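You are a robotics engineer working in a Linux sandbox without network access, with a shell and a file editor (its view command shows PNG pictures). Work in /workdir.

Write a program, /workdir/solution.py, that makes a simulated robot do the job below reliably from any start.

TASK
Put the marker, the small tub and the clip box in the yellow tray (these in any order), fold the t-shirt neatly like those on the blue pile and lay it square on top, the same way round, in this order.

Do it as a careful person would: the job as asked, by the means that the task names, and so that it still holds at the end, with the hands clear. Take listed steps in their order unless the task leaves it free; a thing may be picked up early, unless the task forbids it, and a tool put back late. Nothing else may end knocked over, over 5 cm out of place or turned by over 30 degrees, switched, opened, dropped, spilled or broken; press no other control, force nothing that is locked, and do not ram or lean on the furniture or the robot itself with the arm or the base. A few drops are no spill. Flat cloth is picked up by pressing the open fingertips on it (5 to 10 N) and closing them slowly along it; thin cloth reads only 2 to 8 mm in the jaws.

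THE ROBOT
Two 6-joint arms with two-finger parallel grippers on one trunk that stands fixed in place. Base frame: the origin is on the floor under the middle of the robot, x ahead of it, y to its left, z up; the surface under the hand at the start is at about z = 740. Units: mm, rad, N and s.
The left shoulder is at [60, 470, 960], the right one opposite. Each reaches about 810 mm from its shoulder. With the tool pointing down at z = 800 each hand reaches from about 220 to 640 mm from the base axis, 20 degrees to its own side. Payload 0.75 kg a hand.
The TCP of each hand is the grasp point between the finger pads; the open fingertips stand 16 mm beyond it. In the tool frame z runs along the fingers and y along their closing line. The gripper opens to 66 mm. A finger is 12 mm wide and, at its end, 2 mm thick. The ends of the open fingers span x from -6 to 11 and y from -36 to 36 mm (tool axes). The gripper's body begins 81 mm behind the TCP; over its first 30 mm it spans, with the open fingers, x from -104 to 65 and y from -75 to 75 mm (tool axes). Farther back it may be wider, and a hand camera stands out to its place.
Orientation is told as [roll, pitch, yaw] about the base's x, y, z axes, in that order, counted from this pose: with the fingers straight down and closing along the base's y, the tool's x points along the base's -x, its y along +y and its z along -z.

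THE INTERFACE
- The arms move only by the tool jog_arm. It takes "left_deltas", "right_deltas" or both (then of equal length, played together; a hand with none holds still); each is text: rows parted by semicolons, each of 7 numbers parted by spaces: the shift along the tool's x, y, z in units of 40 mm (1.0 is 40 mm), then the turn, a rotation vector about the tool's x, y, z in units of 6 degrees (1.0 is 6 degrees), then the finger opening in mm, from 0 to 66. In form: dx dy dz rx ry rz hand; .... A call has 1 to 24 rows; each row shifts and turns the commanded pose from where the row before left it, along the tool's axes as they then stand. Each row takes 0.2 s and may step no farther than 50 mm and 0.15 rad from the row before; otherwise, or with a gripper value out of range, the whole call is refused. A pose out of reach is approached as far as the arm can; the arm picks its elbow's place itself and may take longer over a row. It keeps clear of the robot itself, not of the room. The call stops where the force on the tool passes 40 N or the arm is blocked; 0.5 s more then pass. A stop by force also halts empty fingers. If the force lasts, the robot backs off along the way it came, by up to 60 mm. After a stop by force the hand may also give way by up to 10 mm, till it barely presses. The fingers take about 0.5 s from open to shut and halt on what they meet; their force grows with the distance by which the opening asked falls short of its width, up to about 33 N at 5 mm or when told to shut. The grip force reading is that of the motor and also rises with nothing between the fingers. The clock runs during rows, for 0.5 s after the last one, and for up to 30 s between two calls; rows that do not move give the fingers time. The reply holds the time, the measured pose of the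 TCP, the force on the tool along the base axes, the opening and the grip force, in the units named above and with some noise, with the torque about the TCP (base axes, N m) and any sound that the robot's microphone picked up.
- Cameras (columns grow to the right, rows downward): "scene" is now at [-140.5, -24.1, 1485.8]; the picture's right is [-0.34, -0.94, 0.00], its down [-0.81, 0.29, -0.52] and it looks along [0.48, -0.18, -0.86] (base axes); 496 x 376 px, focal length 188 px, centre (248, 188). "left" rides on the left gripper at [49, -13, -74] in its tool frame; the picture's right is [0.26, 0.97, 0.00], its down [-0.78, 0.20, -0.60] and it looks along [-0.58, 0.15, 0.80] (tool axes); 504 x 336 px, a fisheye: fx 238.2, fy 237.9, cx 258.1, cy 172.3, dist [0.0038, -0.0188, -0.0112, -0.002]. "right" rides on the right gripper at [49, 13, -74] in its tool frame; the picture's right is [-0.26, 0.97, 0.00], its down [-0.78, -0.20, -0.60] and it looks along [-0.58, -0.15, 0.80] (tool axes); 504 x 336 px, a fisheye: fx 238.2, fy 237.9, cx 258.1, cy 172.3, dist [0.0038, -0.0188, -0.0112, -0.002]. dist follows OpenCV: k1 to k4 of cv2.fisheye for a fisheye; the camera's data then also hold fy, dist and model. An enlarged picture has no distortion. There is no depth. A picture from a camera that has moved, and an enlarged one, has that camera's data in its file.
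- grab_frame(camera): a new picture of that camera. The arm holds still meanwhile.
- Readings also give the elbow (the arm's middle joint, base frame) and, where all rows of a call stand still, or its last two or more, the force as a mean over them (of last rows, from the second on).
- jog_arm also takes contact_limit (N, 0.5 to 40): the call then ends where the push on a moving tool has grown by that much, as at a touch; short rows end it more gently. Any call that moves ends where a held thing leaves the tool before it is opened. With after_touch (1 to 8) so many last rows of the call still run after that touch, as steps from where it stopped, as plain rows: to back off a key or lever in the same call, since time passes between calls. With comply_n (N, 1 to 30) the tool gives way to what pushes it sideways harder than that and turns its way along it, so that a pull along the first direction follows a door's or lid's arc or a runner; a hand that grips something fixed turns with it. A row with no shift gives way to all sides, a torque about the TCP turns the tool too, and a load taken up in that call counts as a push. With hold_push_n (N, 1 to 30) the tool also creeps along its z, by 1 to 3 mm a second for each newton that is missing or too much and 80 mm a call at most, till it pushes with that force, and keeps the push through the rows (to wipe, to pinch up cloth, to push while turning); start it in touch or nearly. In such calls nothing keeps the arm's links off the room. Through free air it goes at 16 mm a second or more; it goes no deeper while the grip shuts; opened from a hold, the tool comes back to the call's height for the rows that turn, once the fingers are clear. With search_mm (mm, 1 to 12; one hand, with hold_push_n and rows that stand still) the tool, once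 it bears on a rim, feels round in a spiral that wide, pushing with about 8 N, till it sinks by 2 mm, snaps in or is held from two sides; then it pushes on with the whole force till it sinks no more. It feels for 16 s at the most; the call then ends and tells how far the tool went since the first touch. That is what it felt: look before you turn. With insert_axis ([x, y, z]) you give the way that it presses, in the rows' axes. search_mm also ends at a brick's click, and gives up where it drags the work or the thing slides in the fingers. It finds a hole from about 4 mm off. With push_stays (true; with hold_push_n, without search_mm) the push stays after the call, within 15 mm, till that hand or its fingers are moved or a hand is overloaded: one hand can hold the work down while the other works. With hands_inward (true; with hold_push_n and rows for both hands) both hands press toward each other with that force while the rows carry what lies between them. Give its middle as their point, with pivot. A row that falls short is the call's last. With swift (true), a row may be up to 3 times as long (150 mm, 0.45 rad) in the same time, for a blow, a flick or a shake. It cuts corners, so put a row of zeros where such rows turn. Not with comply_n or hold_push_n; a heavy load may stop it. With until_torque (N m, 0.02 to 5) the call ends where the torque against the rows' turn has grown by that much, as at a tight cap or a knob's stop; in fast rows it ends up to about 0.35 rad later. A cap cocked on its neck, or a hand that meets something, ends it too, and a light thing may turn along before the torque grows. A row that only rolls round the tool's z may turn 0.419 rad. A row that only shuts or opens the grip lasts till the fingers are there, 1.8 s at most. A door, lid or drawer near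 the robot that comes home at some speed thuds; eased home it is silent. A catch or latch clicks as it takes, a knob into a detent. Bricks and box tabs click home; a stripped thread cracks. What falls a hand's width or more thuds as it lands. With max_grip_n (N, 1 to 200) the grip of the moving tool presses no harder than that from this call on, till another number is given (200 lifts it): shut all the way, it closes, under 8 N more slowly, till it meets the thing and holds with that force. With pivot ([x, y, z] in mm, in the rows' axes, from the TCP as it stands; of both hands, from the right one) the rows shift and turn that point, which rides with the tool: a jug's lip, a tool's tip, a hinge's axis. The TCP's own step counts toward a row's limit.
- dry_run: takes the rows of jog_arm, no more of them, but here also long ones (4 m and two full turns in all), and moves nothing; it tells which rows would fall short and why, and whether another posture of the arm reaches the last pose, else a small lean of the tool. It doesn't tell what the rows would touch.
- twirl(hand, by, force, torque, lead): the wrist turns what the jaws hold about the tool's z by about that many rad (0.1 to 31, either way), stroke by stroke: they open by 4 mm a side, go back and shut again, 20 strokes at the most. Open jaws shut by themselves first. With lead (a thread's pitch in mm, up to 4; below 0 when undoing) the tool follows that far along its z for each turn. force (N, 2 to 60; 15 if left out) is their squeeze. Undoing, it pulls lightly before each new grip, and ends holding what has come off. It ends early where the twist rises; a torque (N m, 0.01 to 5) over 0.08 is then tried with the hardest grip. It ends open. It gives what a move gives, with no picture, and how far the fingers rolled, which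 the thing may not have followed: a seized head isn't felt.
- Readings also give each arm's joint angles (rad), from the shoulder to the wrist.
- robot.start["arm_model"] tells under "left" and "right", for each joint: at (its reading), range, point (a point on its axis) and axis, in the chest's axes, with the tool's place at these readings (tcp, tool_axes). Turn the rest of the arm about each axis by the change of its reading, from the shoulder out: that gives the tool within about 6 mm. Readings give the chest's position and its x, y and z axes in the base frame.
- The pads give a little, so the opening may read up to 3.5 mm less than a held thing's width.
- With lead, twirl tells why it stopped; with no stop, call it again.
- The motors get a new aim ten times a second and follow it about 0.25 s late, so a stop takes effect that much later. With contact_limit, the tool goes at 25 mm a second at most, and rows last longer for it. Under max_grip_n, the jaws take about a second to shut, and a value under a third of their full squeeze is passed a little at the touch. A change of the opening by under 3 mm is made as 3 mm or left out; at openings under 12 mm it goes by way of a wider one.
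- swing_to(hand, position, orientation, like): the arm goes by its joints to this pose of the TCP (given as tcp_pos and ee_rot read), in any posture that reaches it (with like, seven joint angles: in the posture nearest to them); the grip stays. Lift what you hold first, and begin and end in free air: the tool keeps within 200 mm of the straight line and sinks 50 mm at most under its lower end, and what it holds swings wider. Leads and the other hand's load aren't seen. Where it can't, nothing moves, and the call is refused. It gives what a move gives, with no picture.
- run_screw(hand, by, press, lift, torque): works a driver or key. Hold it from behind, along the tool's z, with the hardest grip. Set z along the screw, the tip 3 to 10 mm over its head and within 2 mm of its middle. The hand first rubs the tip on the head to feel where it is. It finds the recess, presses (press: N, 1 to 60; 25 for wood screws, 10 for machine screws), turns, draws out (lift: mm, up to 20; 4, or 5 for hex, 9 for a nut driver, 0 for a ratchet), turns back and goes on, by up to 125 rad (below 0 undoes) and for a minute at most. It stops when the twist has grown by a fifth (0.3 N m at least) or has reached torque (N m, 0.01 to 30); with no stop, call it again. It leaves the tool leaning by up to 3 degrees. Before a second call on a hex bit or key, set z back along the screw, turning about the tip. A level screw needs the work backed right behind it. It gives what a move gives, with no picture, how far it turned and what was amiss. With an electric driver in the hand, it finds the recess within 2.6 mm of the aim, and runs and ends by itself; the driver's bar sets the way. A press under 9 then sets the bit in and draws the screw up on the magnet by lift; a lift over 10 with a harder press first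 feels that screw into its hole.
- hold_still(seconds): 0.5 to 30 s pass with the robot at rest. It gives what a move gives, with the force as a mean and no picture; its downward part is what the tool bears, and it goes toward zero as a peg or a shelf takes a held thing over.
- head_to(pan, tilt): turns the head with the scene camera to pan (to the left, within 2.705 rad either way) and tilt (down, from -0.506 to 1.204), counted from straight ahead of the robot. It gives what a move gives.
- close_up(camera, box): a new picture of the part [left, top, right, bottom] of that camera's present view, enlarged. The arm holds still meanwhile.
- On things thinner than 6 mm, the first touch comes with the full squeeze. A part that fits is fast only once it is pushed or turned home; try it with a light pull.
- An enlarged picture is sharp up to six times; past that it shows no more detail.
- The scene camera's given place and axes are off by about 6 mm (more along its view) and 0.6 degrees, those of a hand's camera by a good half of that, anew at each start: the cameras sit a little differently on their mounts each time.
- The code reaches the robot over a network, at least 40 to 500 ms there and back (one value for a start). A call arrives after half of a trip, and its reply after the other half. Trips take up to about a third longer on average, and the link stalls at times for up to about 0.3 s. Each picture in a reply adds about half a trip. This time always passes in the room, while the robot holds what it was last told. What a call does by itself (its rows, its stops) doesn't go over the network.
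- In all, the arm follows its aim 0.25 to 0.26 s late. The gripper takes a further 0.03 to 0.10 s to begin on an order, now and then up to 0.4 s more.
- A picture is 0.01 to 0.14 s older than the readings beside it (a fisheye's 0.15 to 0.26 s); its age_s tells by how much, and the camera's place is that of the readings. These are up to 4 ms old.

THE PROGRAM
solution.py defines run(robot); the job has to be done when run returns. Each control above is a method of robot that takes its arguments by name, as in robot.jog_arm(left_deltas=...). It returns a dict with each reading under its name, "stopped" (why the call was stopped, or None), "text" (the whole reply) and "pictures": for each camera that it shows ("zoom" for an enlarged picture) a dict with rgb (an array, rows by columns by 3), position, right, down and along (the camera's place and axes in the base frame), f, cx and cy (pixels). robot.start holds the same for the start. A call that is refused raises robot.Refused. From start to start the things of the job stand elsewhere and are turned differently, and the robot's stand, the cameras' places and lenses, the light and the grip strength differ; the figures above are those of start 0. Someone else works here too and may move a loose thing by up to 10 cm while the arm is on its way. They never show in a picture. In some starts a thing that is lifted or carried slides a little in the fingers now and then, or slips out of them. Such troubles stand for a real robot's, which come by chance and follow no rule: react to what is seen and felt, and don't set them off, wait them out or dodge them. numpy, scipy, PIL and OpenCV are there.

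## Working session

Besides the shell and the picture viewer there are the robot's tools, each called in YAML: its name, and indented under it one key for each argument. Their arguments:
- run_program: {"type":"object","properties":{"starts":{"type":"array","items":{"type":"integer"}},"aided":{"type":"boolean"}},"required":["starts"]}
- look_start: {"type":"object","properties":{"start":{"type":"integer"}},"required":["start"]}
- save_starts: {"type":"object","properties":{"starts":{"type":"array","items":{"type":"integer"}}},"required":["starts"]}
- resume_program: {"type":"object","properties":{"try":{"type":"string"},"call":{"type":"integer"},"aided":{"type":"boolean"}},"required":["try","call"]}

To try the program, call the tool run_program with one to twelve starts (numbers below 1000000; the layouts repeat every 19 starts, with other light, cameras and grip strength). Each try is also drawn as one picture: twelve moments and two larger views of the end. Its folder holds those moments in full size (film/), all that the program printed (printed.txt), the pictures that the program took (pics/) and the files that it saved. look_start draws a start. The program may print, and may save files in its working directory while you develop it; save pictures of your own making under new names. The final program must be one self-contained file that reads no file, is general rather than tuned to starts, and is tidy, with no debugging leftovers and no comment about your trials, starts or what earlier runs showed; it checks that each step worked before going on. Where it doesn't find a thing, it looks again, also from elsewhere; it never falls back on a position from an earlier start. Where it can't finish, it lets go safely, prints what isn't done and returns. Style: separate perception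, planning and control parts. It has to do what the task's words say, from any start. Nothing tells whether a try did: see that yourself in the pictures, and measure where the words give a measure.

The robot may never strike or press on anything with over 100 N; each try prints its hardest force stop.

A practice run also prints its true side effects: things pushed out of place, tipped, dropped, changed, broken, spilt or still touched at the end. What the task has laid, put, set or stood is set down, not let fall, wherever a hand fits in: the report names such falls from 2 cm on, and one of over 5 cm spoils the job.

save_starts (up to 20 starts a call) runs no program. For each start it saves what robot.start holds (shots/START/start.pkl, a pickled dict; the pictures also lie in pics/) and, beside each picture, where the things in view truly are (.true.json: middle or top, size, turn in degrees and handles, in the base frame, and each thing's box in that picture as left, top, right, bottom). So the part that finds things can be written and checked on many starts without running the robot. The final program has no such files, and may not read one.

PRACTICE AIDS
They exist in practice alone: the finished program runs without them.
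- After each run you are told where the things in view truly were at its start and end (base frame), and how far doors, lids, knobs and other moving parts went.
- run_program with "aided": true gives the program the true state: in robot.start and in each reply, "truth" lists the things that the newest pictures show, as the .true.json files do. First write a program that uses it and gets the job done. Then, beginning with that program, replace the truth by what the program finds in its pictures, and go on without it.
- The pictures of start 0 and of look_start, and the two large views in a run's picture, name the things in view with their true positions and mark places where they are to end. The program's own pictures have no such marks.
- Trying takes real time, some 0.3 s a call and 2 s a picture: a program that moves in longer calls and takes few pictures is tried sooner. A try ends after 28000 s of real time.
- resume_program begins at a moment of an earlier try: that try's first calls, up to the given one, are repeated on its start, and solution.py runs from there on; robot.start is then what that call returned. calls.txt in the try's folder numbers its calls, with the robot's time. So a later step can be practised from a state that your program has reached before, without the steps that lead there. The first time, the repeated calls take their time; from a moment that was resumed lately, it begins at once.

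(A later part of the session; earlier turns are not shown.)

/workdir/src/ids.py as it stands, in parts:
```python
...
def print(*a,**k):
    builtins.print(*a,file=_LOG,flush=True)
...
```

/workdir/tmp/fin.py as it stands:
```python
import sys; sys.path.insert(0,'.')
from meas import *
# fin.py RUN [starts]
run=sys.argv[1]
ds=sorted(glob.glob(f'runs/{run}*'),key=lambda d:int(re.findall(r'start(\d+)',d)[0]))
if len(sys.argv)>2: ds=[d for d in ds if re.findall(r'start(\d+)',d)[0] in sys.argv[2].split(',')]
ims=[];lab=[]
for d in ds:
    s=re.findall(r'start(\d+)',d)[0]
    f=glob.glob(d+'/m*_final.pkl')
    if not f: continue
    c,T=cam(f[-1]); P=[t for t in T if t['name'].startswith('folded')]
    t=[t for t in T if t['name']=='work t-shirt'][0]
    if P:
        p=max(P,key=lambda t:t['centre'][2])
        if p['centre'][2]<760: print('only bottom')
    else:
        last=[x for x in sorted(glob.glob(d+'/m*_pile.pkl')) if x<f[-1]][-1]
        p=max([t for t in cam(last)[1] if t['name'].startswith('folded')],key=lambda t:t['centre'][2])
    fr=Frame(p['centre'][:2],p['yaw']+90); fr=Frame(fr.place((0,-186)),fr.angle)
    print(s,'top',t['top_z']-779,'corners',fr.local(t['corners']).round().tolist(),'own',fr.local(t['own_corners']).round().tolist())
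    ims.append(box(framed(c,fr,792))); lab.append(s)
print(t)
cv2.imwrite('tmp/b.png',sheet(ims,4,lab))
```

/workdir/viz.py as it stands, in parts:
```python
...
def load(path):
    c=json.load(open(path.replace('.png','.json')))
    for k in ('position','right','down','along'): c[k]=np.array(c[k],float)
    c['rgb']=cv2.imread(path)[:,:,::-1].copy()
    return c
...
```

```bash
cd /workdir; awk '/Folding.shake_out/{f=1} f' runs/037_start98/log.txt | cut -c1-330 | head -60; grep -c "out of reach" runs/03[137]*/log.txt | grep -v ":0"
```

```text
## Folding.shake_out () call 123 t 116.6 real 156
## Folding.see (4) call 123 t 116.6 real 156
=> see (<<run_path>.Cloth object at 0x7fe4c8faf8c0>, None)
## Folding.pinch ({left:H(418,-6;-41;[ 4. -3.]), right:H(318,-400;-22;[-9.  4.])}, {left:1.5, right:1.5}) call 125 t 116.6 real 157
  #126 t=119.6 r=159 n=6 {'swift': True} L[422.  -1. 858.] e[5. 5. 8.] a[ 1. -2.  0.] F[-5.  7. -1.] w47.5 R[ 317. -401.  851.] e[-0. -1.  1.] a[0. 0. 0.] F[0. 0. 2.] w56.0 
  #127 t=120.6 r=160 n=2 {} L[426.  -6. 791.] e[ 8.  1. 16.] a[ 0. -2. -0.] F[ 1. -2.  1.] w47.5 R[ 318. -399.  777.] e[1. 1. 2.] a[-0.  0. -0.] F[ 1. -0.  1.] w56.0 
  #128 t=121.4 r=162 n=1 {} L[419.  -6. 774.] e[ 1.  1. -1.] a[ 0. -0.  0.] F[ 1. -3.  1.] w47.5 
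  #129 t=122.4 r=168 n=2 {} L[419.  -5. 743.] e[1. 1. 1.] a[ 0. -0.  0.] F[ 0. -1.  1.] w47.5 R[ 318. -399.  743.] e[1. 1. 1.] a[-0.  0. -0.] F[ 1. -0.  3.] w56.0 
  #130 t=123.6 r=180 n=3 {'hold_push_n': 10, 'insert_axis': [-0.037079744455305944, -8.384448724718477e-18, 0.9993123093121526]} L[420.  -7. 740.] e[ 3. -1. -2.] a[-0. -1.  0.] F[-4.  5. 11.] w47.5 R[ 319. -399.  742.] e[1. 1. 0.] a[ 0. -0. -0.] F[ 0. -2. 19.] w56.2 
  #131 t=129.4 r=254 n=2 {'max_grip_n': 200, 'hold_push_n': 10, 'insert_axis': [-0.037079744455305944, -8.384448724718477e-18, 0.9993123093121526]} L[423.  -8. 740.] e[ 3. -1. -0.] a[-1. -1.  0.] F[ 1. -1. 14.] w5.8 R[ 318. -399.  743.] e[-1.  0.  0.] a[ 0.  0. -0.] F[ 2.  0. 12.] w3.5 
  #132 t=130.8 r=278 n=4 {} L[414.   1. 763.] e[-10.   9. -32.] a[2. 1. 0.] F[ 7. -9. -2.] w5.4 R[ 308. -402.  785.] e[-10.  -3. -13.] a[-0.  2.  0.] F[-3.  0. -3.] w3.5 
=> pinch {left:H(418,-6;-41;[ 4. -3.]), right:H(318,-400;-22;[-9.  4.])}
  #136 t=134.1 r=341 n=11 {'swift': True} L[427.  50. 965.] e[0. 0. 0.] a[0. 0. 0.] F[ 1. -2. -3.] w5.4 R[ 348. -392.  996.] e[0. 0. 0.] a[0. 0. 0.] F[-0.  1. -4.] w3.4  left hand out of reach, approached as far as the arm can: row 4 (row 4: the arm is stretched; short by 12.0 mm and 0.017 rad)
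  #137 t=139.2 r=423 n=21 {} L[ 474.  193. 1433.] e[-6. 15. 13.] a[-1. -0. -0.] F[ 2. -6.  3.] w4.8 R[ 473. -333. 1432.] e[-7.  5. 12.] a[-0. -0.  1.] F[-2.  1. -7.] w3.4 
  #138 t=144.4 r=491 n=23 {} L[306. 319. 858.] e[ 6. -9. 18.] a[-3. -3.  1.] F[ 1. -3.  2.] w3.0 R[ 305. -187.  854.] e[ 5.  1. 14.] a[ 0. -2. -0.] F[-0.  2.  1.] w3.4 
  #140 t=149.2 r=555 n=16 {} L[716. 317. 752.] e[-11.  -9. -23.] a[-0.  3. -1.] F[10. -5.  1.] w3.0 R[ 614. -184.  836.] e[-72.   3.  76.] a[-10.  22.   0.] F[-9. -2. -1.] w3.4 
  #141 t=151.6 r=590 n=2 {} L[715. 311. 752.] e[-12. -15. -23.] a[-0.  3. -1.] F[-7.  1.  1.] w40.0 R[ 617. -187.  836.] e[-69.  -0.  76.] a[-10.  21.  -0.] F[5. 1. 2.] w40.3 
  #143 t=153.6 r=606 n=6 {} L[708. 328. 764.] e[  18.   -2. -151.] a[-0. -0. -0.] F[10. -2. -2.] w40.0 R[ 643. -198.  871.] e[ -5.  -1. -27.] a[-1.  3. -0.] F[12.  6.  1.] w40.3 
CLINGS True
  #147 t=157.2 r=631 n=28 {} L[619. 331. 748.] e[ -9.   3. -16.] a[0. 2. 0.] F[-6.  1.  0.] w40.0 
CLINGS False
=> shake_out None
## Folding.smooth () call 148 t 157.2 real 633
## Folding.see (4, 100) call 148 t 157.2 real 633
  #149 t=159.2 r=653 n=5 {'swift': True} L[344. 480. 970.] e[  4.  -0. -10.] a[-0.  2. -1.] F[4. 1. 0.] w40.0 R[ 343. -478.  975.] e[ 3.  2. -5.] a[-0.  1.  0.] F[4. 0. 1.] w40.3 
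=> see (<<run_path>.Cloth object at 0x7fe4c8daafd0>, F(338,422;99.0))
EDGE 677.3 678 676
=> smooth F(338,422;99.0)
## Folding.fold_across (F(338,422;99.0)) call 151 t 159.2 real 657
## Folding.pinch ({left:H(566,80;9;[30.  5.]), right:H(274,46;9;[0. 0.])}, {left:2.8, right:2.8}) call 151 t 159.2 real 657
  #152 t=162.2 r=661 n=7 {'swift': True} L[564.  86. 847.] e[-2.  5. -3.] a[ 1.  1. -0.] F[-6.  7. -1.] w56.0 R[270.  43. 847.] e[-3. -3. -3.] a[-1.  0. -0.] F[-3. -8. -1.] w56.3 
  #153 t=163.2 r=662 n=2 {} L[564.  83. 772.] e[-2.  3.  4.] a[0. 1. 0.] F[ 2. -2.  1.] w56.0 R[271.  45. 770.] e[-2. -1.  2.] a[-1.  0.  0.] F[0. 3. 2.] w56.3 
  #154 t=164.0 r=663 n=1 {} L[564.  82. 762.] e[-2.  1. -6.] a[1. 0. 0.] F[-4.  4.  2.] w56.0 R[273.  46. 764.] e[-1. -0. -4.] a[-0. -0.  0.] F[0. 2. 0.] w56.3 
  #155 t=164.8 r=665 n=1 {} L[565.  81. 763.] e[-1.  0. -5.] a[ 0.  0. -0.] F[-3.  4. -0.] w56.0 R[273.  45. 764.] e[-0. -1. -4.] a[-0.  0.  0.] F[-2. -6.  0.] w56.3 
  #156 t=165.9 r=669 n=2 {} L[566.  79. 745.] e[ 0. -1.  3.] a[ 0. -0. -0.] F[-6.  5.  4.] w56.0 R[276.  46. 745.] e[ 2. -0.  3.] a[ 0. -0.  0.] F[-2. -1.  2.] w56.3 
  #157 t=167.7 r=689 n=3 {'hold_push_n': 10, 'insert_axis': [0.2609257506021145, -4.924810387345832e-18, 0.9653588719418489]} L[570.  77. 746.] e[ 4. -3.  4.] a[-0. -1. -0.] F[-7.  6.  9.] w56.2 R[277.  49. 743.] e[3. 3. 1.] a[ 1. -0.  0.] F[-1. -2. 14.] w55.7 
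  #158 t=173.5 r=783 n=2 {'max_grip_n': 200, 'hold_push_n': 10, 'insert_axis': [0.2609257506021145, -4.924810387345832e-18, 0.9653588719418489]} L[575.  76. 745.] e[ 6. -1. -0.] a[-1. -2. -1.] F[-4.  2. 12.] w5.0 R[277.  49. 743.] e[ 1. -0. -0.] a[ 1. -0.  0.] F[ 1.  2. 15.] w3.0 
  #159 t=175.1 r=808 n=4 {} L[566.  84. 763.] e[-10.   7. -38.] a[ 2.  1. -0.] F[ 4. -4. -3.] w4.2 R[272.  37. 770.] e[ -5. -11. -28.] a[-2.  1.  0.] F[ 0. -1. -3.] w3.0 
=> pinch {left:H(566,80;9;[30.  5.]), right:H(274,46;9;[0. 0.])}
  #163 t=184.3 r=939 n=31 {} L[ 249.  363. 1176.] e[ 5. -3. -4.] a[ 0. -0. -0.] F[ 2. -3.  2.] w3.8 R[ 236.   74. 1180.] e[-0.  2.  0.] a[1. 0. 0.] F[-1.  2.  1.] w3.0 
  #164 t=185.3 r=950 n=2 {} L[ 248.  363. 1176.] e[ 4. -3. -4.] a[ 0. -0. -0.] F[ 3. -2.  2.] w3.8 R[ 236.   74. 1179.] e[-0.  2. -1.] a[0. 0. 0.] F[0. 2. 2.] w3.0 
  #166 t=191.7 r=1031 n=26 {} L[568. 365. 765.] e[-4. -1. -3.] a[-1. -0. -0.] F[-7.  3.  2.] w4.0 R[559.  69. 765.] e[-5. -3. -3.] a[-1.  1. -0.] F[-5. -7.  3.] w3.0 
  #167 t=192.9 r=1044 n=2 {} L[568. 366. 764.] e[-4.  0. -4.] a[-1. -0. -0.] F[-4.  1.  1.] w22.1 R[560.  69. 766.] e[-4. -3. -2.] a[-1.  1. -0.] F[-5. -7.  2.] w22.1 
  #168 t=194.8 r=1063 n=6 {} L[565. 346. 884.] e[ -4.   2. -23.] a[ 1.  2. -0.] F[-1.  0. -2.] w22.1 R[537.  47. 869.] e[ -2.  -3. -29.] a[-2.  2. -0.] F[ 8.  8. -1.] w22.1 
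=> fold_across None
## Folding.unpleat () call 168 t 194.8 real 1063
## Folding.see_folded () call 168 t 194.8 real 1063
## Folding.see (8, 180) call 168 t 194.8 real 1063
  #169 t=196.8 r=1066 n=6 {'swift': True} L[343. 480. 972.] e[ 3.  0. -8.] a[-0.  1. -0.] F[5. 0. 1.] w22.1 R[ 343. -480.  972.] e[ 3. -0. -8.] a[0. 1. 1.] F[ 5.  1. -0.] w22.1 
=> see (<<run_path>.Cloth object at 0x7fe4c8daafd0>, F(213,189;180.8))
EDGE 375.2 377 374
=> see_folded (<<run_path>.Cloth object at 0x7fe4c8daafd0>, F(213,189;180.8))
DROOP 29.3
## Body.drag ({left:H(383,201;-30;[ 0. -0.]), right:H(338,6;60;[0. 0.])}, {left:H(383,201;-30;[ 0. -0.]), right:H(322,-46;60;[0. 0.])}, 8, 8) call 171 t 196.8 real 1067
  #172 t=199.3 r=1072 n=6 {'swift': True} L[381. 209. 878.] e[-2.  9.  0.] a[1. 1. 0.] F[-4.  3. -0.] w36.0 R[337.  -3. 878.] e[-1. -9.  0.] a[-1.  1. -0.] F[-5. -6. -1.] w36.0 
  #173 t=200.5 r=1073 n=3 {} L[384. 202. 777.] e[0. 2. 3.] a[0. 0. 0.] F[2. 0. 2.] w36.0 R[339.   2. 777.] e[ 1. -5.  3.] a[-1.  0. -0.] F[1. 2. 3.] w36.0 
  #174 t=201.3 r=1078 n=1 {} L[383. 201. 772.] e[ 0.  1. -2.] a[ 0.  0. -0.] F[ 1. -0.  2.] w36.0 R[336.   4. 769.] e[-2. -3. -5.] a[-1.  0.  0.] F[-3. -5.  2.] w36.0 
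  #175 t=202.1 r=1084 n=1 {} R[337.   8. 771.] e[-1.  1. -3.] a[ 0. -0.  0.] F[0. 1. 1.] w36.0 
  #176 t=203.1 r=1093 n=2 {} L[383. 201. 746.] e[-0. -0. -1.] a[-0. -0. -0.] F[ 1. -0.  1.] w36.0 R[339.  11. 751.] e[1. 5. 4.] a[ 1. -1.  0.] F[1. 2. 2.] w36.0 
  #177 t=204.5 r=1112 n=4 {'hold_push_n': 8, 'insert_axis': [0.0, 0.0, 0.9999999995]} L[385. 200. 741.] e[ 1. -1. -6.] a[-0. -1. -0.] F[-2.  3. 14.] w36.0 R[339.  12. 746.] e[ 1.  6. -1.] a[ 1. -1.  0.] F[-4. -8. 12.] w36.0 
runs/031_start70/log.txt:1
runs/031_start71/log.txt:1
runs/031_start74/log.txt:1
runs/031_start78/log.txt:1
runs/033_start79/log.txt:4
runs/033_start80/log.txt:1
runs/033_start82/log.txt:1
runs/033_start83/log.txt:1
runs/033_start84/log.txt:1
runs/033_start85/log.txt:2
runs/033_start86/log.txt:1
runs/033_start90/log.txt:1
runs/037_start91/log.txt:1
runs/037_start98/log.txt:7
```

```bash
cd /workdir; grep -h "out of reach" runs/03[137]*/log.txt | cut -c1-420 | head -30; python3 - <<'E'
import pickle,glob,numpy as np
np.set_printoptions(precision=1,suppress=True,linewidth=200)
for f in sorted(glob.glob('runs/03[37]*/m01_cal.pkl')):
    c=pickle.load(open(f,'rb')); print(f[5:18],c[1]['left'],c[1]['right'])
E
```

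```text
  #148 t=191.6 r=651 n=2 {'max_grip_n': 200, 'hold_push_n': 10, 'insert_axis': [0.35648205160542035, -0.0008022895803933229, 0.9343018260541797]} L[658.  80. 747.] e[ 4. -3. -0.] a[-1. -2. -0.] F[-6.  4. 12.] w3.1 R[276.  74. 742.] e[-1.  1. -0.] a[ 1. -1.  0.] F[ 3.  4. 13.] w3.8  left hand out of reach, approached as far as the arm can: row 2 (row 2: joint 2 at its end (1 is at the shoulder); short by 0.0 mm and 0.
  #189 t=253.9 r=1028 n=2 {'max_grip_n': 200, 'hold_push_n': 12, 'insert_axis': [0.03053851319352106, 5.2140315584152696e-18, 0.9995335903031572]} L[574.  87. 744.] e[ 6. -3.  0.] a[-1. -2. -0.] F[-3.  1. 15.] w7.0 R[336. 114. 744.] e[ 6.  2. -1.] a[ 2. -1.  0.] F[-1.  2. 11.] w7.5  right hand out of reach, approached as far as the arm can: row 2 (row 2: joint 2 at its end (1 is at the shoulder); short by 0.0 mm and 
  #151 t=194.7 r=706 n=2 {'max_grip_n': 200, 'hold_push_n': 10, 'insert_axis': [0.3196023631454594, -0.0009817193660494545, 0.947551246447163]} L[638.  74. 747.] e[ 3. -0.  0.] a[-1. -2. -1.] F[ 0. -2.  9.] w3.0 R[277.  41. 746.] e[ 1.  1. -0.] a[ 1. -1.  0.] F[-0. -5. 11.] w3.9  left hand out of reach, approached as far as the arm can: row 2 (row 2: joint 2 at its end (1 is at the shoulder); short by 0.0 mm and 0.0 
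  #150 t=183.2 r=632 n=2 {'max_grip_n': 200, 'hold_push_n': 10, 'insert_axis': [0.3152349814816841, -1.2981621483369724e-17, 0.9490136486882138]} L[638.  66. 747.] e[ 5. -2. -0.] a[-1. -2. -1.] F[-4.  3. 13.] w4.2 R[279.  51. 743.] e[ 1.  3. -0.] a[ 2. -1.  0.] F[ 1. -2. 13.] w2.9  left hand out of reach, approached as far as the arm can: row 2 (row 2: joint 2 at its end (1 is at the shoulder); short by 0.0 mm and 0.
  #116 t=158.9 r=158 n=4 {} L[656. 478. 787.] e[0. 0. 0.] a[0. 0. 0.] F[ 6. -0. -2.] w16.5  left hand out of reach, approached as far as the arm can: row 2 (row 2: joint 2 at its end (1 is at the shoulder); short by 3.0 mm and 0.0 rad)
  #133 t=183.4 r=348 n=11 {'swift': True} L[432.  53. 969.] e[0. 0. 0.] a[0. 0. 0.] F[ 3. -5.  0.] w3.5 R[ 348. -392.  994.] e[0. 0. 0.] a[0. 0. 0.] F[ 0. -1. -3.] w3.2  left hand out of reach, approached as far as the arm can: row 4 (row 4: the arm is stretched; short by 11.0 mm and 0.017 rad)
  #151 t=219.8 r=599 n=3 {'hold_push_n': 10, 'insert_axis': [0.3216330215550026, -0.0009057366216572719, 0.9468639701828628]} L[624.  64. 746.] e[-1. -1.  4.] a[-0. -1. -1.] F[ 2. -2.  4.] w56.5 R[275.  60. 743.] e[1. 1. 1.] a[ 0. -0.  0.] F[-2. -4.  8.] w56.0  left hand out of reach, approached as far as the arm can: row 1 (row 1: joint 2 at its end (1 is at the shoulder); short by 0.0 mm and 0.0 rad)
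  #152 t=225.9 r=683 n=2 {'max_grip_n': 200, 'hold_push_n': 10, 'insert_axis': [0.3216330215550026, -0.0009057366216572719, 0.9468639701828628]} L[626.  65. 746.] e[ 1.  1. -0.] a[-0. -1. -0.] F[ 1. -1.  8.] w3.2 R[275.  63. 743.] e[-0.  3. -0.] a[ 1. -1.  0.] F[ 1. -0. 13.] w3.8  left hand out of reach, approached as far as the arm can: row 2 (row 2: joint 2 at its end (1 is at the shoulder); short by 0.0 mm and 0.0
  #164 t=175.3 r=773 n=2 {'max_grip_n': 200, 'hold_push_n': 10, 'insert_axis': [0.3299211264524538, -0.0009841516848323791, 0.9440079876285434]} L[625.  51. 748.] e[ 2. -0.  0.] a[-1. -2. -1.] F[-5.  4. 10.] w3.0 R[274.  49. 744.] e[ 0.  3. -0.] a[ 1. -1.  0.] F[ 1. -1. 10.] w3.5  left hand out of reach, approached as far as the arm can: row 2 (row 2: joint 2 at its end (1 is at the shoulder); short by 0.0 mm and 0.0
  #158 t=175.1 r=643 n=2 {'max_grip_n': 200, 'hold_push_n': 10, 'insert_axis': [0.31959035592851126, -0.0009571671368431059, 0.9475553214315311]} L[633.  61. 747.] e[ 3. -1. -0.] a[-1. -2.  0.] F[-5.  6.  9.] w5.5 R[275.  60. 745.] e[0. 2. 0.] a[ 2. -1. -0.] F[ 0. -4.  9.] w3.4  left hand out of reach, approached as far as the arm can: row 2 (row 2: joint 2 at its end (1 is at the shoulder); short by 0.0 mm and 0.0 r
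  #158 t=171.2 r=537 n=2 {'max_grip_n': 200, 'hold_push_n': 10, 'insert_axis': [0.3196128694708661, -0.0010025826372864345, 0.9475476808273547]} L[630.  54. 748.] e[ 5. -3. -0.] a[-1. -2. -1.] F[-2. -1. 12.] w3.1 R[274.  47. 742.] e[ 1.  1. -0.] a[ 1. -1. -0.] F[ 2.  0. 13.] w3.5  left hand out of reach, approached as far as the arm can: row 2 (row 2: joint 2 at its end (1 is at the shoulder); short by 0.0 mm and 0.0
  #165 t=236.7 r=658 n=2 {'max_grip_n': 200, 'hold_push_n': 10, 'insert_axis': [0.3278921649033146, -0.0010448830250768288, 0.944714578778141]} L[629.  54. 746.] e[ 5. -3. -0.] a[-1. -2. -1.] F[-4.  2. 12.] w3.2 R[273.  37. 741.] e[-1.  0. -0.] a[ 1. -1.  0.] F[ 3.  2. 14.] w3.8  left hand out of reach, approached as far as the arm can: row 2 (row 2: joint 2 at its end (1 is at the shoulder); short by 0.0 mm and 0.0 
  #192 t=226.3 r=986 n=3 {'hold_push_n': 12, 'insert_axis': [0.010908091488382838, -7.453415218662744e-18, 0.9999405044685133]} L[568.  91. 745.] e[ 5. -5.  3.] a[-0. -1. -0.] F[-7.  6.  9.] w56.0 R[312. 111. 744.] e[2. 3. 2.] a[ 1. -1.  0.] F[-2. -7.  7.] w63.1  right hand out of reach, approached as far as the arm can: row 2 (row 2: joint 2 at its end (1 is at the shoulder); short by 0.0 mm and 0.0 rad)
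  #193 t=232.1 r=1088 n=2 {'max_grip_n': 200, 'hold_push_n': 12, 'insert_axis': [0.010908091488382838, -7.453415218662744e-18, 0.9999405044685133]} L[576.  85. 745.] e[ 7. -6. -1.] a[-1. -2. -0.] F[ 0. -2. 14.] w7.0 R[316. 112. 743.] e[ 4.  1. -1.] a[ 1. -1.  0.] F[ 1.  6. 11.] w8.2  right hand out of reach, approached as far as the arm can: row 2 (row 2: joint 2 at its end (1 is at the shoulder); short by 0.0 mm and
  #168 t=215.4 r=625 n=2 {'max_grip_n': 200, 'hold_push_n': 10, 'insert_axis': [0.32143946513343435, 1.014507929749388e-17, 0.9469301289951056]} L[630.  67. 747.] e[3. 1. 0.] a[-1. -1. -0.] F[-4.  4.  8.] w4.0 R[276.  51. 746.] e[0. 3. 0.] a[ 1. -1.  0.] F[ 2.  0. 12.] w3.2  left hand out of reach, approached as far as the arm can: row 2 (row 2: joint 2 at its end (1 is at the shoulder); short by 0.0 mm and 0.0 rad)
  #156 t=220.8 r=698 n=2 {'max_grip_n': 200, 'hold_push_n': 10, 'insert_axis': [0.31960567945974916, -0.0009883653900041442, 0.94755012096225]} L[632.  54. 747.] e[ 5. -2. -0.] a[-1. -2. -1.] F[-3.  1. 12.] w3.3 R[275.  47. 739.] e[ 1.  1. -0.] a[ 1. -1.  0.] F[ 0. -2. 12.] w4.0  left hand out of reach, approached as far as the arm can: row 2 (row 2: joint 2 at its end (1 is at the shoulder); short by 0.0 mm and 0.0 
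  #185 t=243.6 r=1143 n=2 {'max_grip_n': 200, 'hold_push_n': 12, 'insert_axis': [-0.013089595564260486, -2.3130814697099016e-18, 0.9999143270328572]} L[588.  92. 744.] e[ 6. -3.  0.] a[-1. -2. -0.] F[-8.  7. 14.] w5.6 R[324. 121. 748.] e[ 4.  3. -0.] a[ 2. -1.  0.] F[-3. -3. 14.] w8.0  right hand out of reach, approached as far as the arm can: row 2 (row 2: joint 2 at its end (1 is at the shoulder); short by 0.0 mm a
  #120 t=114.3 r=153 n=4 {} L[660. 478. 797.] e[0. 0. 0.] a[0. 0. 0.] F[ 1. -0. -1.] w16.5  left hand out of reach, approached as far as the arm can: row 2 (row 2: joint 2 at its end (1 is at the shoulder); short by 10.0 mm and 0.0 rad)
  #136 t=134.1 r=341 n=11 {'swift': True} L[427.  50. 965.] e[0. 0. 0.] a[0. 0. 0.] F[ 1. -2. -3.] w5.4 R[ 348. -392.  996.] e[0. 0. 0.] a[0. 0. 0.] F[-0.  1. -4.] w3.4  left hand out of reach, approached as far as the arm can: row 4 (row 4: the arm is stretched; short by 12.0 mm and 0.017 rad)
  #225 t=271.9 r=1720 n=15 {} L[ 316.  -56. 1212.] e[0. 0. 0.] a[0. 0. 0.] F[-3.  4. -4.] w2.6 R[ 571. -139. 1223.] e[0. 0. 0.] a[0. 0. 0.] F[8. 3. 3.] w7.7  right hand out of reach, approached as far as the arm can: row 2 (row 2: joint 6 at its end (1 is at the shoulder); short by 13.0 mm and 0.087 rad)
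  #227 t=273.0 r=1732 n=14 {} L[ 311.  -60. 1215.] e[0. 0. 0.] a[0. 0. 0.] F[-3.  5. -3.] w2.6 R[ 570. -139. 1223.] e[0. 0. 0.] a[0. 0. 0.] F[4. 3. 1.] w7.7  right hand out of reach, approached as far as the arm can: row 1 (row 1: joint 6 at its end (1 is at the shoulder); short by 16.0 mm and 0.122 rad)
  #230 t=275.0 r=1755 n=14 {} L[ 320.  -66. 1182.] e[0. 0. 0.] a[0. 0. 0.] F[-2.  2. -3.] w2.6 R[ 575. -142. 1230.] e[0. 0. 0.] a[0. 0. 0.] F[4. 2. 2.] w7.7  right hand out of reach, approached as far as the arm can: row 1 (row 1: joint 6 at its end (1 is at the shoulder); short by 14.0 mm and 0.0 rad)
  #273 t=330.4 r=2162 n=5 {'swift': True} L[659. 470. 879.] e[0. 0. 0.] a[0. 0. 0.] F[-4. -0.  1.] w35.5  left hand out of reach, approached as far as the arm can: row 5 (row 5: the arm is stretched; short by 8.0 mm and 0.035 rad)
  #275 t=331.2 r=2163 n=1 {} L[664. 472. 875.] e[0. 0. 0.] a[0. 0. 0.] F[-1.  0. -1.] w35.5  left hand out of reach, approached as far as the arm can: row 1 (row 1: the arm is stretched; short by 8.0 mm and 0.035 rad)
033_start79/m [  0.3  -0.1  -0.3  -0.9  -3.8   2.3 -14.9   1.8  -3.4] [-0.3 -0.5  1.  -0.2 -0.8 -2.7  1.4  4.8  1.1]
033_start80/m [ 0.5  0.1 -0.4 -0.3 -2.   1.3 -9.  -1.6 -0.8] [ 0.6 -0.1  0.3 -1.1 -3.9  1.9 -9.1  3.1  1.6]
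033_start81/m [-0.3 -0.1  0.9  0.9 -0.   2.4  4.1  0.8  4.2] [ 0.3  0.1  0.2 -0.3  0.7  1.2  2.3 -2.3  2.2]
033_start82/m [-0.4  0.   0.1  0.5 -0.7  0.3  0.4  3.  -0.5] [-0.1 -0.1  0.4 -0.4 -1.6 -3.  -4.7  0.5  2.4]
033_start83/m [ 0.5 -0.3  0.5 -1.1  0.2  1.5  3.   1.2  0.1] [ 0.1 -0.3  0.9  0.   0.6  1.1  6.5 -2.7  1.7]
033_start84/m [ 0.9 -0.2  0.6 -2.5 -1.  -1.7  1.2 -1.   0.6] [ 0.6  0.2 -0.4 -2.3 -1.5  0.6 -8.3  2.7 -0.3]
033_start85/m [ 0.4  0.   0.2 -0.1  1.2 -2.   0.2 -2.3  1.1] [-1.  -0.3  0.3  4.  -0.3  0.   1.8 -7.   0.3]
033_start86/m [ 1.   0.1 -0.1 -3.1 -1.2  0.2 -4.7  4.5  0.1] [ 0.2 -0.   0.2 -0.4 -0.1 -1.1 -0.4 -1.1  1.8]
033_start87/m [-0.4  0.  -0.3  1.6  0.2 -6.5  3.4 -2.1 -2.1] [-0.9 -0.1 -0.2  2.1 -2.2  1.  -8.6  3.4 -1.4]
033_start88/m [ 0.8 -0.1  0.1 -2.6  2.6  1.3 12.4 -0.7 -1.3] [ 0.1  0.1 -0.3 -0.3  0.4 -0.5 -0.1 -0.6 -0.3]
033_start89/m [ 0.1 -0.1 -0.1  0.1  0.   0.7  0.4 -2.  -1.9] [ 0.8  0.1  0.  -2.6 -2.8  5.3 -8.2  2.   0.5]
033_start90/m [-0.5  0.2  0.1  3.1  0.4 -2.2 -0.3 -3.   0.2] [-0.6  0.   0.1  2.8  0.6  4.   3.3 -2.   0.3]
037_start100/ [-0.4  0.   0.5  0.8  0.3  2.8  5.   0.7  2.1] [ 0.3  0.1  0.3 -0.3  0.6  1.5  4.3 -1.9  1.9]
037_start101/ [-0.3 -0.   0.2  0.5 -0.8  0.5  1.4  2.6  0.3] [-0.1 -0.2  0.6 -0.4 -1.8 -2.2 -3.2  0.2  1.9]
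037_start102/ [ 0.6 -0.2  0.3 -1.   0.5  1.7  2.   0.2 -0.1] [ 0.2 -0.2  0.8  0.2  0.7  0.9  5.6 -1.8  1.8]
037_start91/m [ 1.  -0.5  0.3 -3.  -0.   2.1  0.5 -0.1 -2.7] [-0.4 -0.3  0.6  1.1 -0.1  0.7  0.8  0.3  1. ]
037_start92/m [-1.1  0.5 -0.3  3.8  0.7 -0.1  0.9 -3.   1.5] [ 0.1 -0.   0.2 -0.2 -0.3 -4.7 -1.4 -0.1  1.2]
037_start93/m [ 1.  -0.  -0.  -3.3 -1.3  1.2 -5.5  2.  -0.5] [ 0.8  0.5 -0.2 -3.5  0.3  3.1 -0.2  2.8  2.5]
037_start94/m [ 0.6 -0.   0.3 -2.6 -1.2  0.   0.3  2.4  1.2] [ 0.5  0.3 -0.3 -2.3 -1.4 -3.  -7.2 -1.   1.4]
037_start95/m [-1.4  0.3 -0.1  3.4  0.1 -1.6  3.   3.1  1.1] [ 0.3  0.4  0.2 -1.7 -0.5 -0.9 -2.4  1.4  3.8]
037_start96/m [ 0.1  0.   0.4 -0.1  0.6 -1.8  4.6  1.1  1.5] [-0.8  0.2  0.1  2.8 -1.8 -1.8 -5.1 -3.5  3.8]
037_start97/m [ 0.3  0.1 -0.  -1.3 -0.   0.3  2.3  1.5 -0.4] [ 0.3  0.1 -0.1 -1.4  1.7  3.6  3.3  1.6  0.4]
037_start98/m [  0.4  -0.3  -0.1  -0.8  -3.8   2.3 -16.1   0.6  -3.6] [-0.  -0.5  0.8 -0.2 -0.6 -2.4  1.9  2.5  0.5]
037_start99/m [ 0.4 -0.  -0.3 -0.4 -2.1  1.4 -8.2 -2.3 -2. ] [  0.5  -0.1   0.1  -1.2  -3.7   2.1 -10.9   3.4   0.5]
```

```bash
cd /workdir; cat tmp/sh.py; cat tmp/pre.py; python3 tmp/fin.py 037 | cut -c1-200; python3 tmp/sh.py 037
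```

```text
import sys; sys.path.insert(0,'.')
from meas import *
def ascam(l):
    c=object.__new__(Camera); c.__dict__.update(l['cam']); return c
ims=[];lab=[]
for run in sys.argv[1:]:
  for d in sorted(glob.glob(f'runs/{run}*'),key=lambda d:int(re.findall(r'start(\d+)',d)[0])):
    T=open(d+'/log.txt').read()
    calls=re.findall(r'## Folding.see \((.*?)\)',T)
    fs=[f for f,a in zip(sorted(glob.glob(d+'/m*_see.pkl')),calls) if '180' in a]
    fin=glob.glob(d+'/m*_final.pkl')
    if not fs or not fin: continue
    L=pickle.load(open(fs[-1],'rb')); rgb=TABLE_MAP.view([ascam(l) for l in L],748)
    r=[r for r in find_prints(TABLE_MAP,rgb) if abs(wrap(r.angle-180))<35][0]
    cl=Cloth(TABLE_MAP,rgb,TABLE_MAP.xy[...,1]<-65)
    us=np.arange(100,201,20); e=150-cl.end(r,[(u,150) for u in us],(0,-1))
    c,TT=cam(fin[-1]); P=[t for t in TT if t['name'].startswith('folded')]; t=[t for t in TT if t['name']=='work t-shirt'][0]
    if not P or max(x['centre'][2] for x in P)<760:
        P=[x for x in cam([x for x in sorted(glob.glob(d+'/m*_pile.pkl')) if x<fin[-1]][-1])[1] if x['name'].startswith('folded')]
    p=max(P,key=lambda t:t['centre'][2]); fr=Frame(p['centre'][:2],p['yaw']+90); fr=Frame(fr.place((0,-186)),fr.angle)
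    print(d[5:],e,'fold',cl.lower_edge(r)(143).round(),'corner',fr.local(t['corners'])[2].round())
    a=framed(ascam(L[1]),r,748,(310,50),(-20,240),1.1); b=framed(c,fr,792,(190,-10),(-20,240),1.1)
    im=np.hstack([a,b]); im=np.clip(255*(im/255.)**0.65,0,255).astype(np.uint8)
    cv2.line(im,(int((310-143)/1.1),0),(int((310-143)/1.1),20),(0,0,255),1); cv2.line(im,(a.shape[1]+int(47/1.1),0),(a.shape[1]+int(47/1.1),20),(0,0,255),1)
    ims.append(im); lab.append(d[-2:]+' %d'%e[3:5].mean())
cv2.imwrite('tmp/a.png',sheet(ims,5,lab))
import sys; sys.path.insert(0,'.')
from meas import *
gam=lambda im:np.clip(255*(im/255.)**0.65,0,255).astype(np.uint8)
ims=[]
for a in sys.argv[1:]:
    run,s=a.split(':'); d=f'runs/{run}_start{s}'
    f=sorted(glob.glob(d+'/m*_see.pkl'))[-1]
    L=pickle.load(open(f,'rb')); cams=[]
    for l in L:
        c=object.__new__(Camera); c.__dict__.update(l['cam']); cams.append(c)
    g=Map((170,720),(-420,560),1.5)
    im=gam(g.view(cams,748))[:,:,::-1].copy(); cv2.putText(im,a,(5,25),0,0.8,(0,255,255),2); ims.append(im)
while len(ims)%3: ims.append(ims[0]*0)
cv2.imwrite('tmp/a.png',np.vstack([np.hstack(ims[i:i+3]) for i in range(0,len(ims),3)]))
91 top 45.0 corners [[-147.0, 374.0], [-159.0, 44.0], [143.0, 38.0], [145.0, 377.0]] own [[43.0, 85.0], [-48.0, 82.0], [31.0, 155.0], [-40.0, 149.0]]
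92 top 41.0 corners [[-146.0, 362.0], [-145.0, 32.0], [149.0, 28.0], [141.0, 370.0]] own [[57.0, 71.0], [-48.0, 81.0], [33.0, 141.0], [-49.0, 137.0]]
93 top 41.0 corners [[-140.0, 368.0], [-152.0, 30.0], [153.0, 34.0], [139.0, 361.0]] own [[60.0, 58.0], [-47.0, 79.0], [31.0, 138.0], [-45.0, 134.0]]
94 top 47.0 corners [[-141.0, 356.0], [-146.0, 29.0], [138.0, 19.0], [142.0, 356.0]] own [[56.0, 53.0], [-38.0, 72.0], [41.0, 134.0], [-57.0, 138.0]]
95 top 49.0 corners [[-135.0, 353.0], [-145.0, 24.0], [152.0, 22.0], [145.0, 355.0]] own [[69.0, 53.0], [-38.0, 71.0], [36.0, 132.0], [-41.0, 130.0]]
96 top 38.0 corners [[-138.0, 374.0], [-149.0, 31.0], [149.0, 31.0], [136.0, 357.0]] own [[76.0, 55.0], [-6.0, 95.0], [46.0, 145.0], [-47.0, 125.0]]
99 top 59.0 corners [[-143.0, 371.0], [-148.0, 38.0], [108.0, 20.0], [147.0, 366.0]] own [[20.0, 101.0], [-34.0, 146.0], [34.0, 158.0], [-8.0, 113.0]]
100 top 40.0 corners [[-135.0, 348.0], [-140.0, 20.0], [154.0, 30.0], [141.0, 357.0]] own [[56.0, 68.0], [-39.0, 53.0], [41.0, 112.0], [-48.0, 128.0]]
101 top 39.0 corners [[-152.0, 368.0], [-143.0, 27.0], [136.0, 26.0], [145.0, 366.0]] own [[50.0, 77.0], [-35.0, 88.0], [32.0, 135.0], [-60.0, 154.0]]
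102 top 34.0 corners [[-137.0, 377.0], [-145.0, 21.0], [145.0, 29.0], [140.0, 362.0]] own [[75.0, 63.0], [0.0, 112.0], [43.0, 135.0], [-47.0, 139.0]]
{'name': 'work t-shirt', 'centre': [426.0, -200.0, 790.0], 'corners': [[218.0, -267.0, 799.0], [552.0, -391.0, 789.0], [639.0, -114.0, 798.0], [322.0, -10.0, 795.0]], 'top_z': 813.0, 'own_corners': [[
037_start91 [13. 21. 32. 44. 59. 69.] fold 383.0 corner [143.  38.]
037_start92 [11. 19. 29. 39. 48. 62.] fold 381.0 corner [149.  28.]
037_start93 [ 9. 18. 27. 37. 50. 65.] fold 378.0 corner [153.  34.]
037_start94 [10. 21. 32. 43. 55. 65.] fold 376.0 corner [138.  19.]
037_start95 [10. 21. 31. 41. 52. 66.] fold 376.0 corner [152.  22.]
037_start96 [10. 20. 29. 40. 52. 60.] fold 370.0 corner [149.  31.]
037_start99 [12. 22. 33. 56. 67. 72.] fold 371.0 corner [108.  20.]
037_start100 [11. 19. 30. 40. 50. 60.] fold 386.0 corner [154.  30.]
037_start101 [12. 23. 35. 45. 58. 72.] fold 376.0 corner [136.  26.]
037_start102 [11. 23. 34. 45. 60. 74.] fold 383.0 corner [145.  29.]
```

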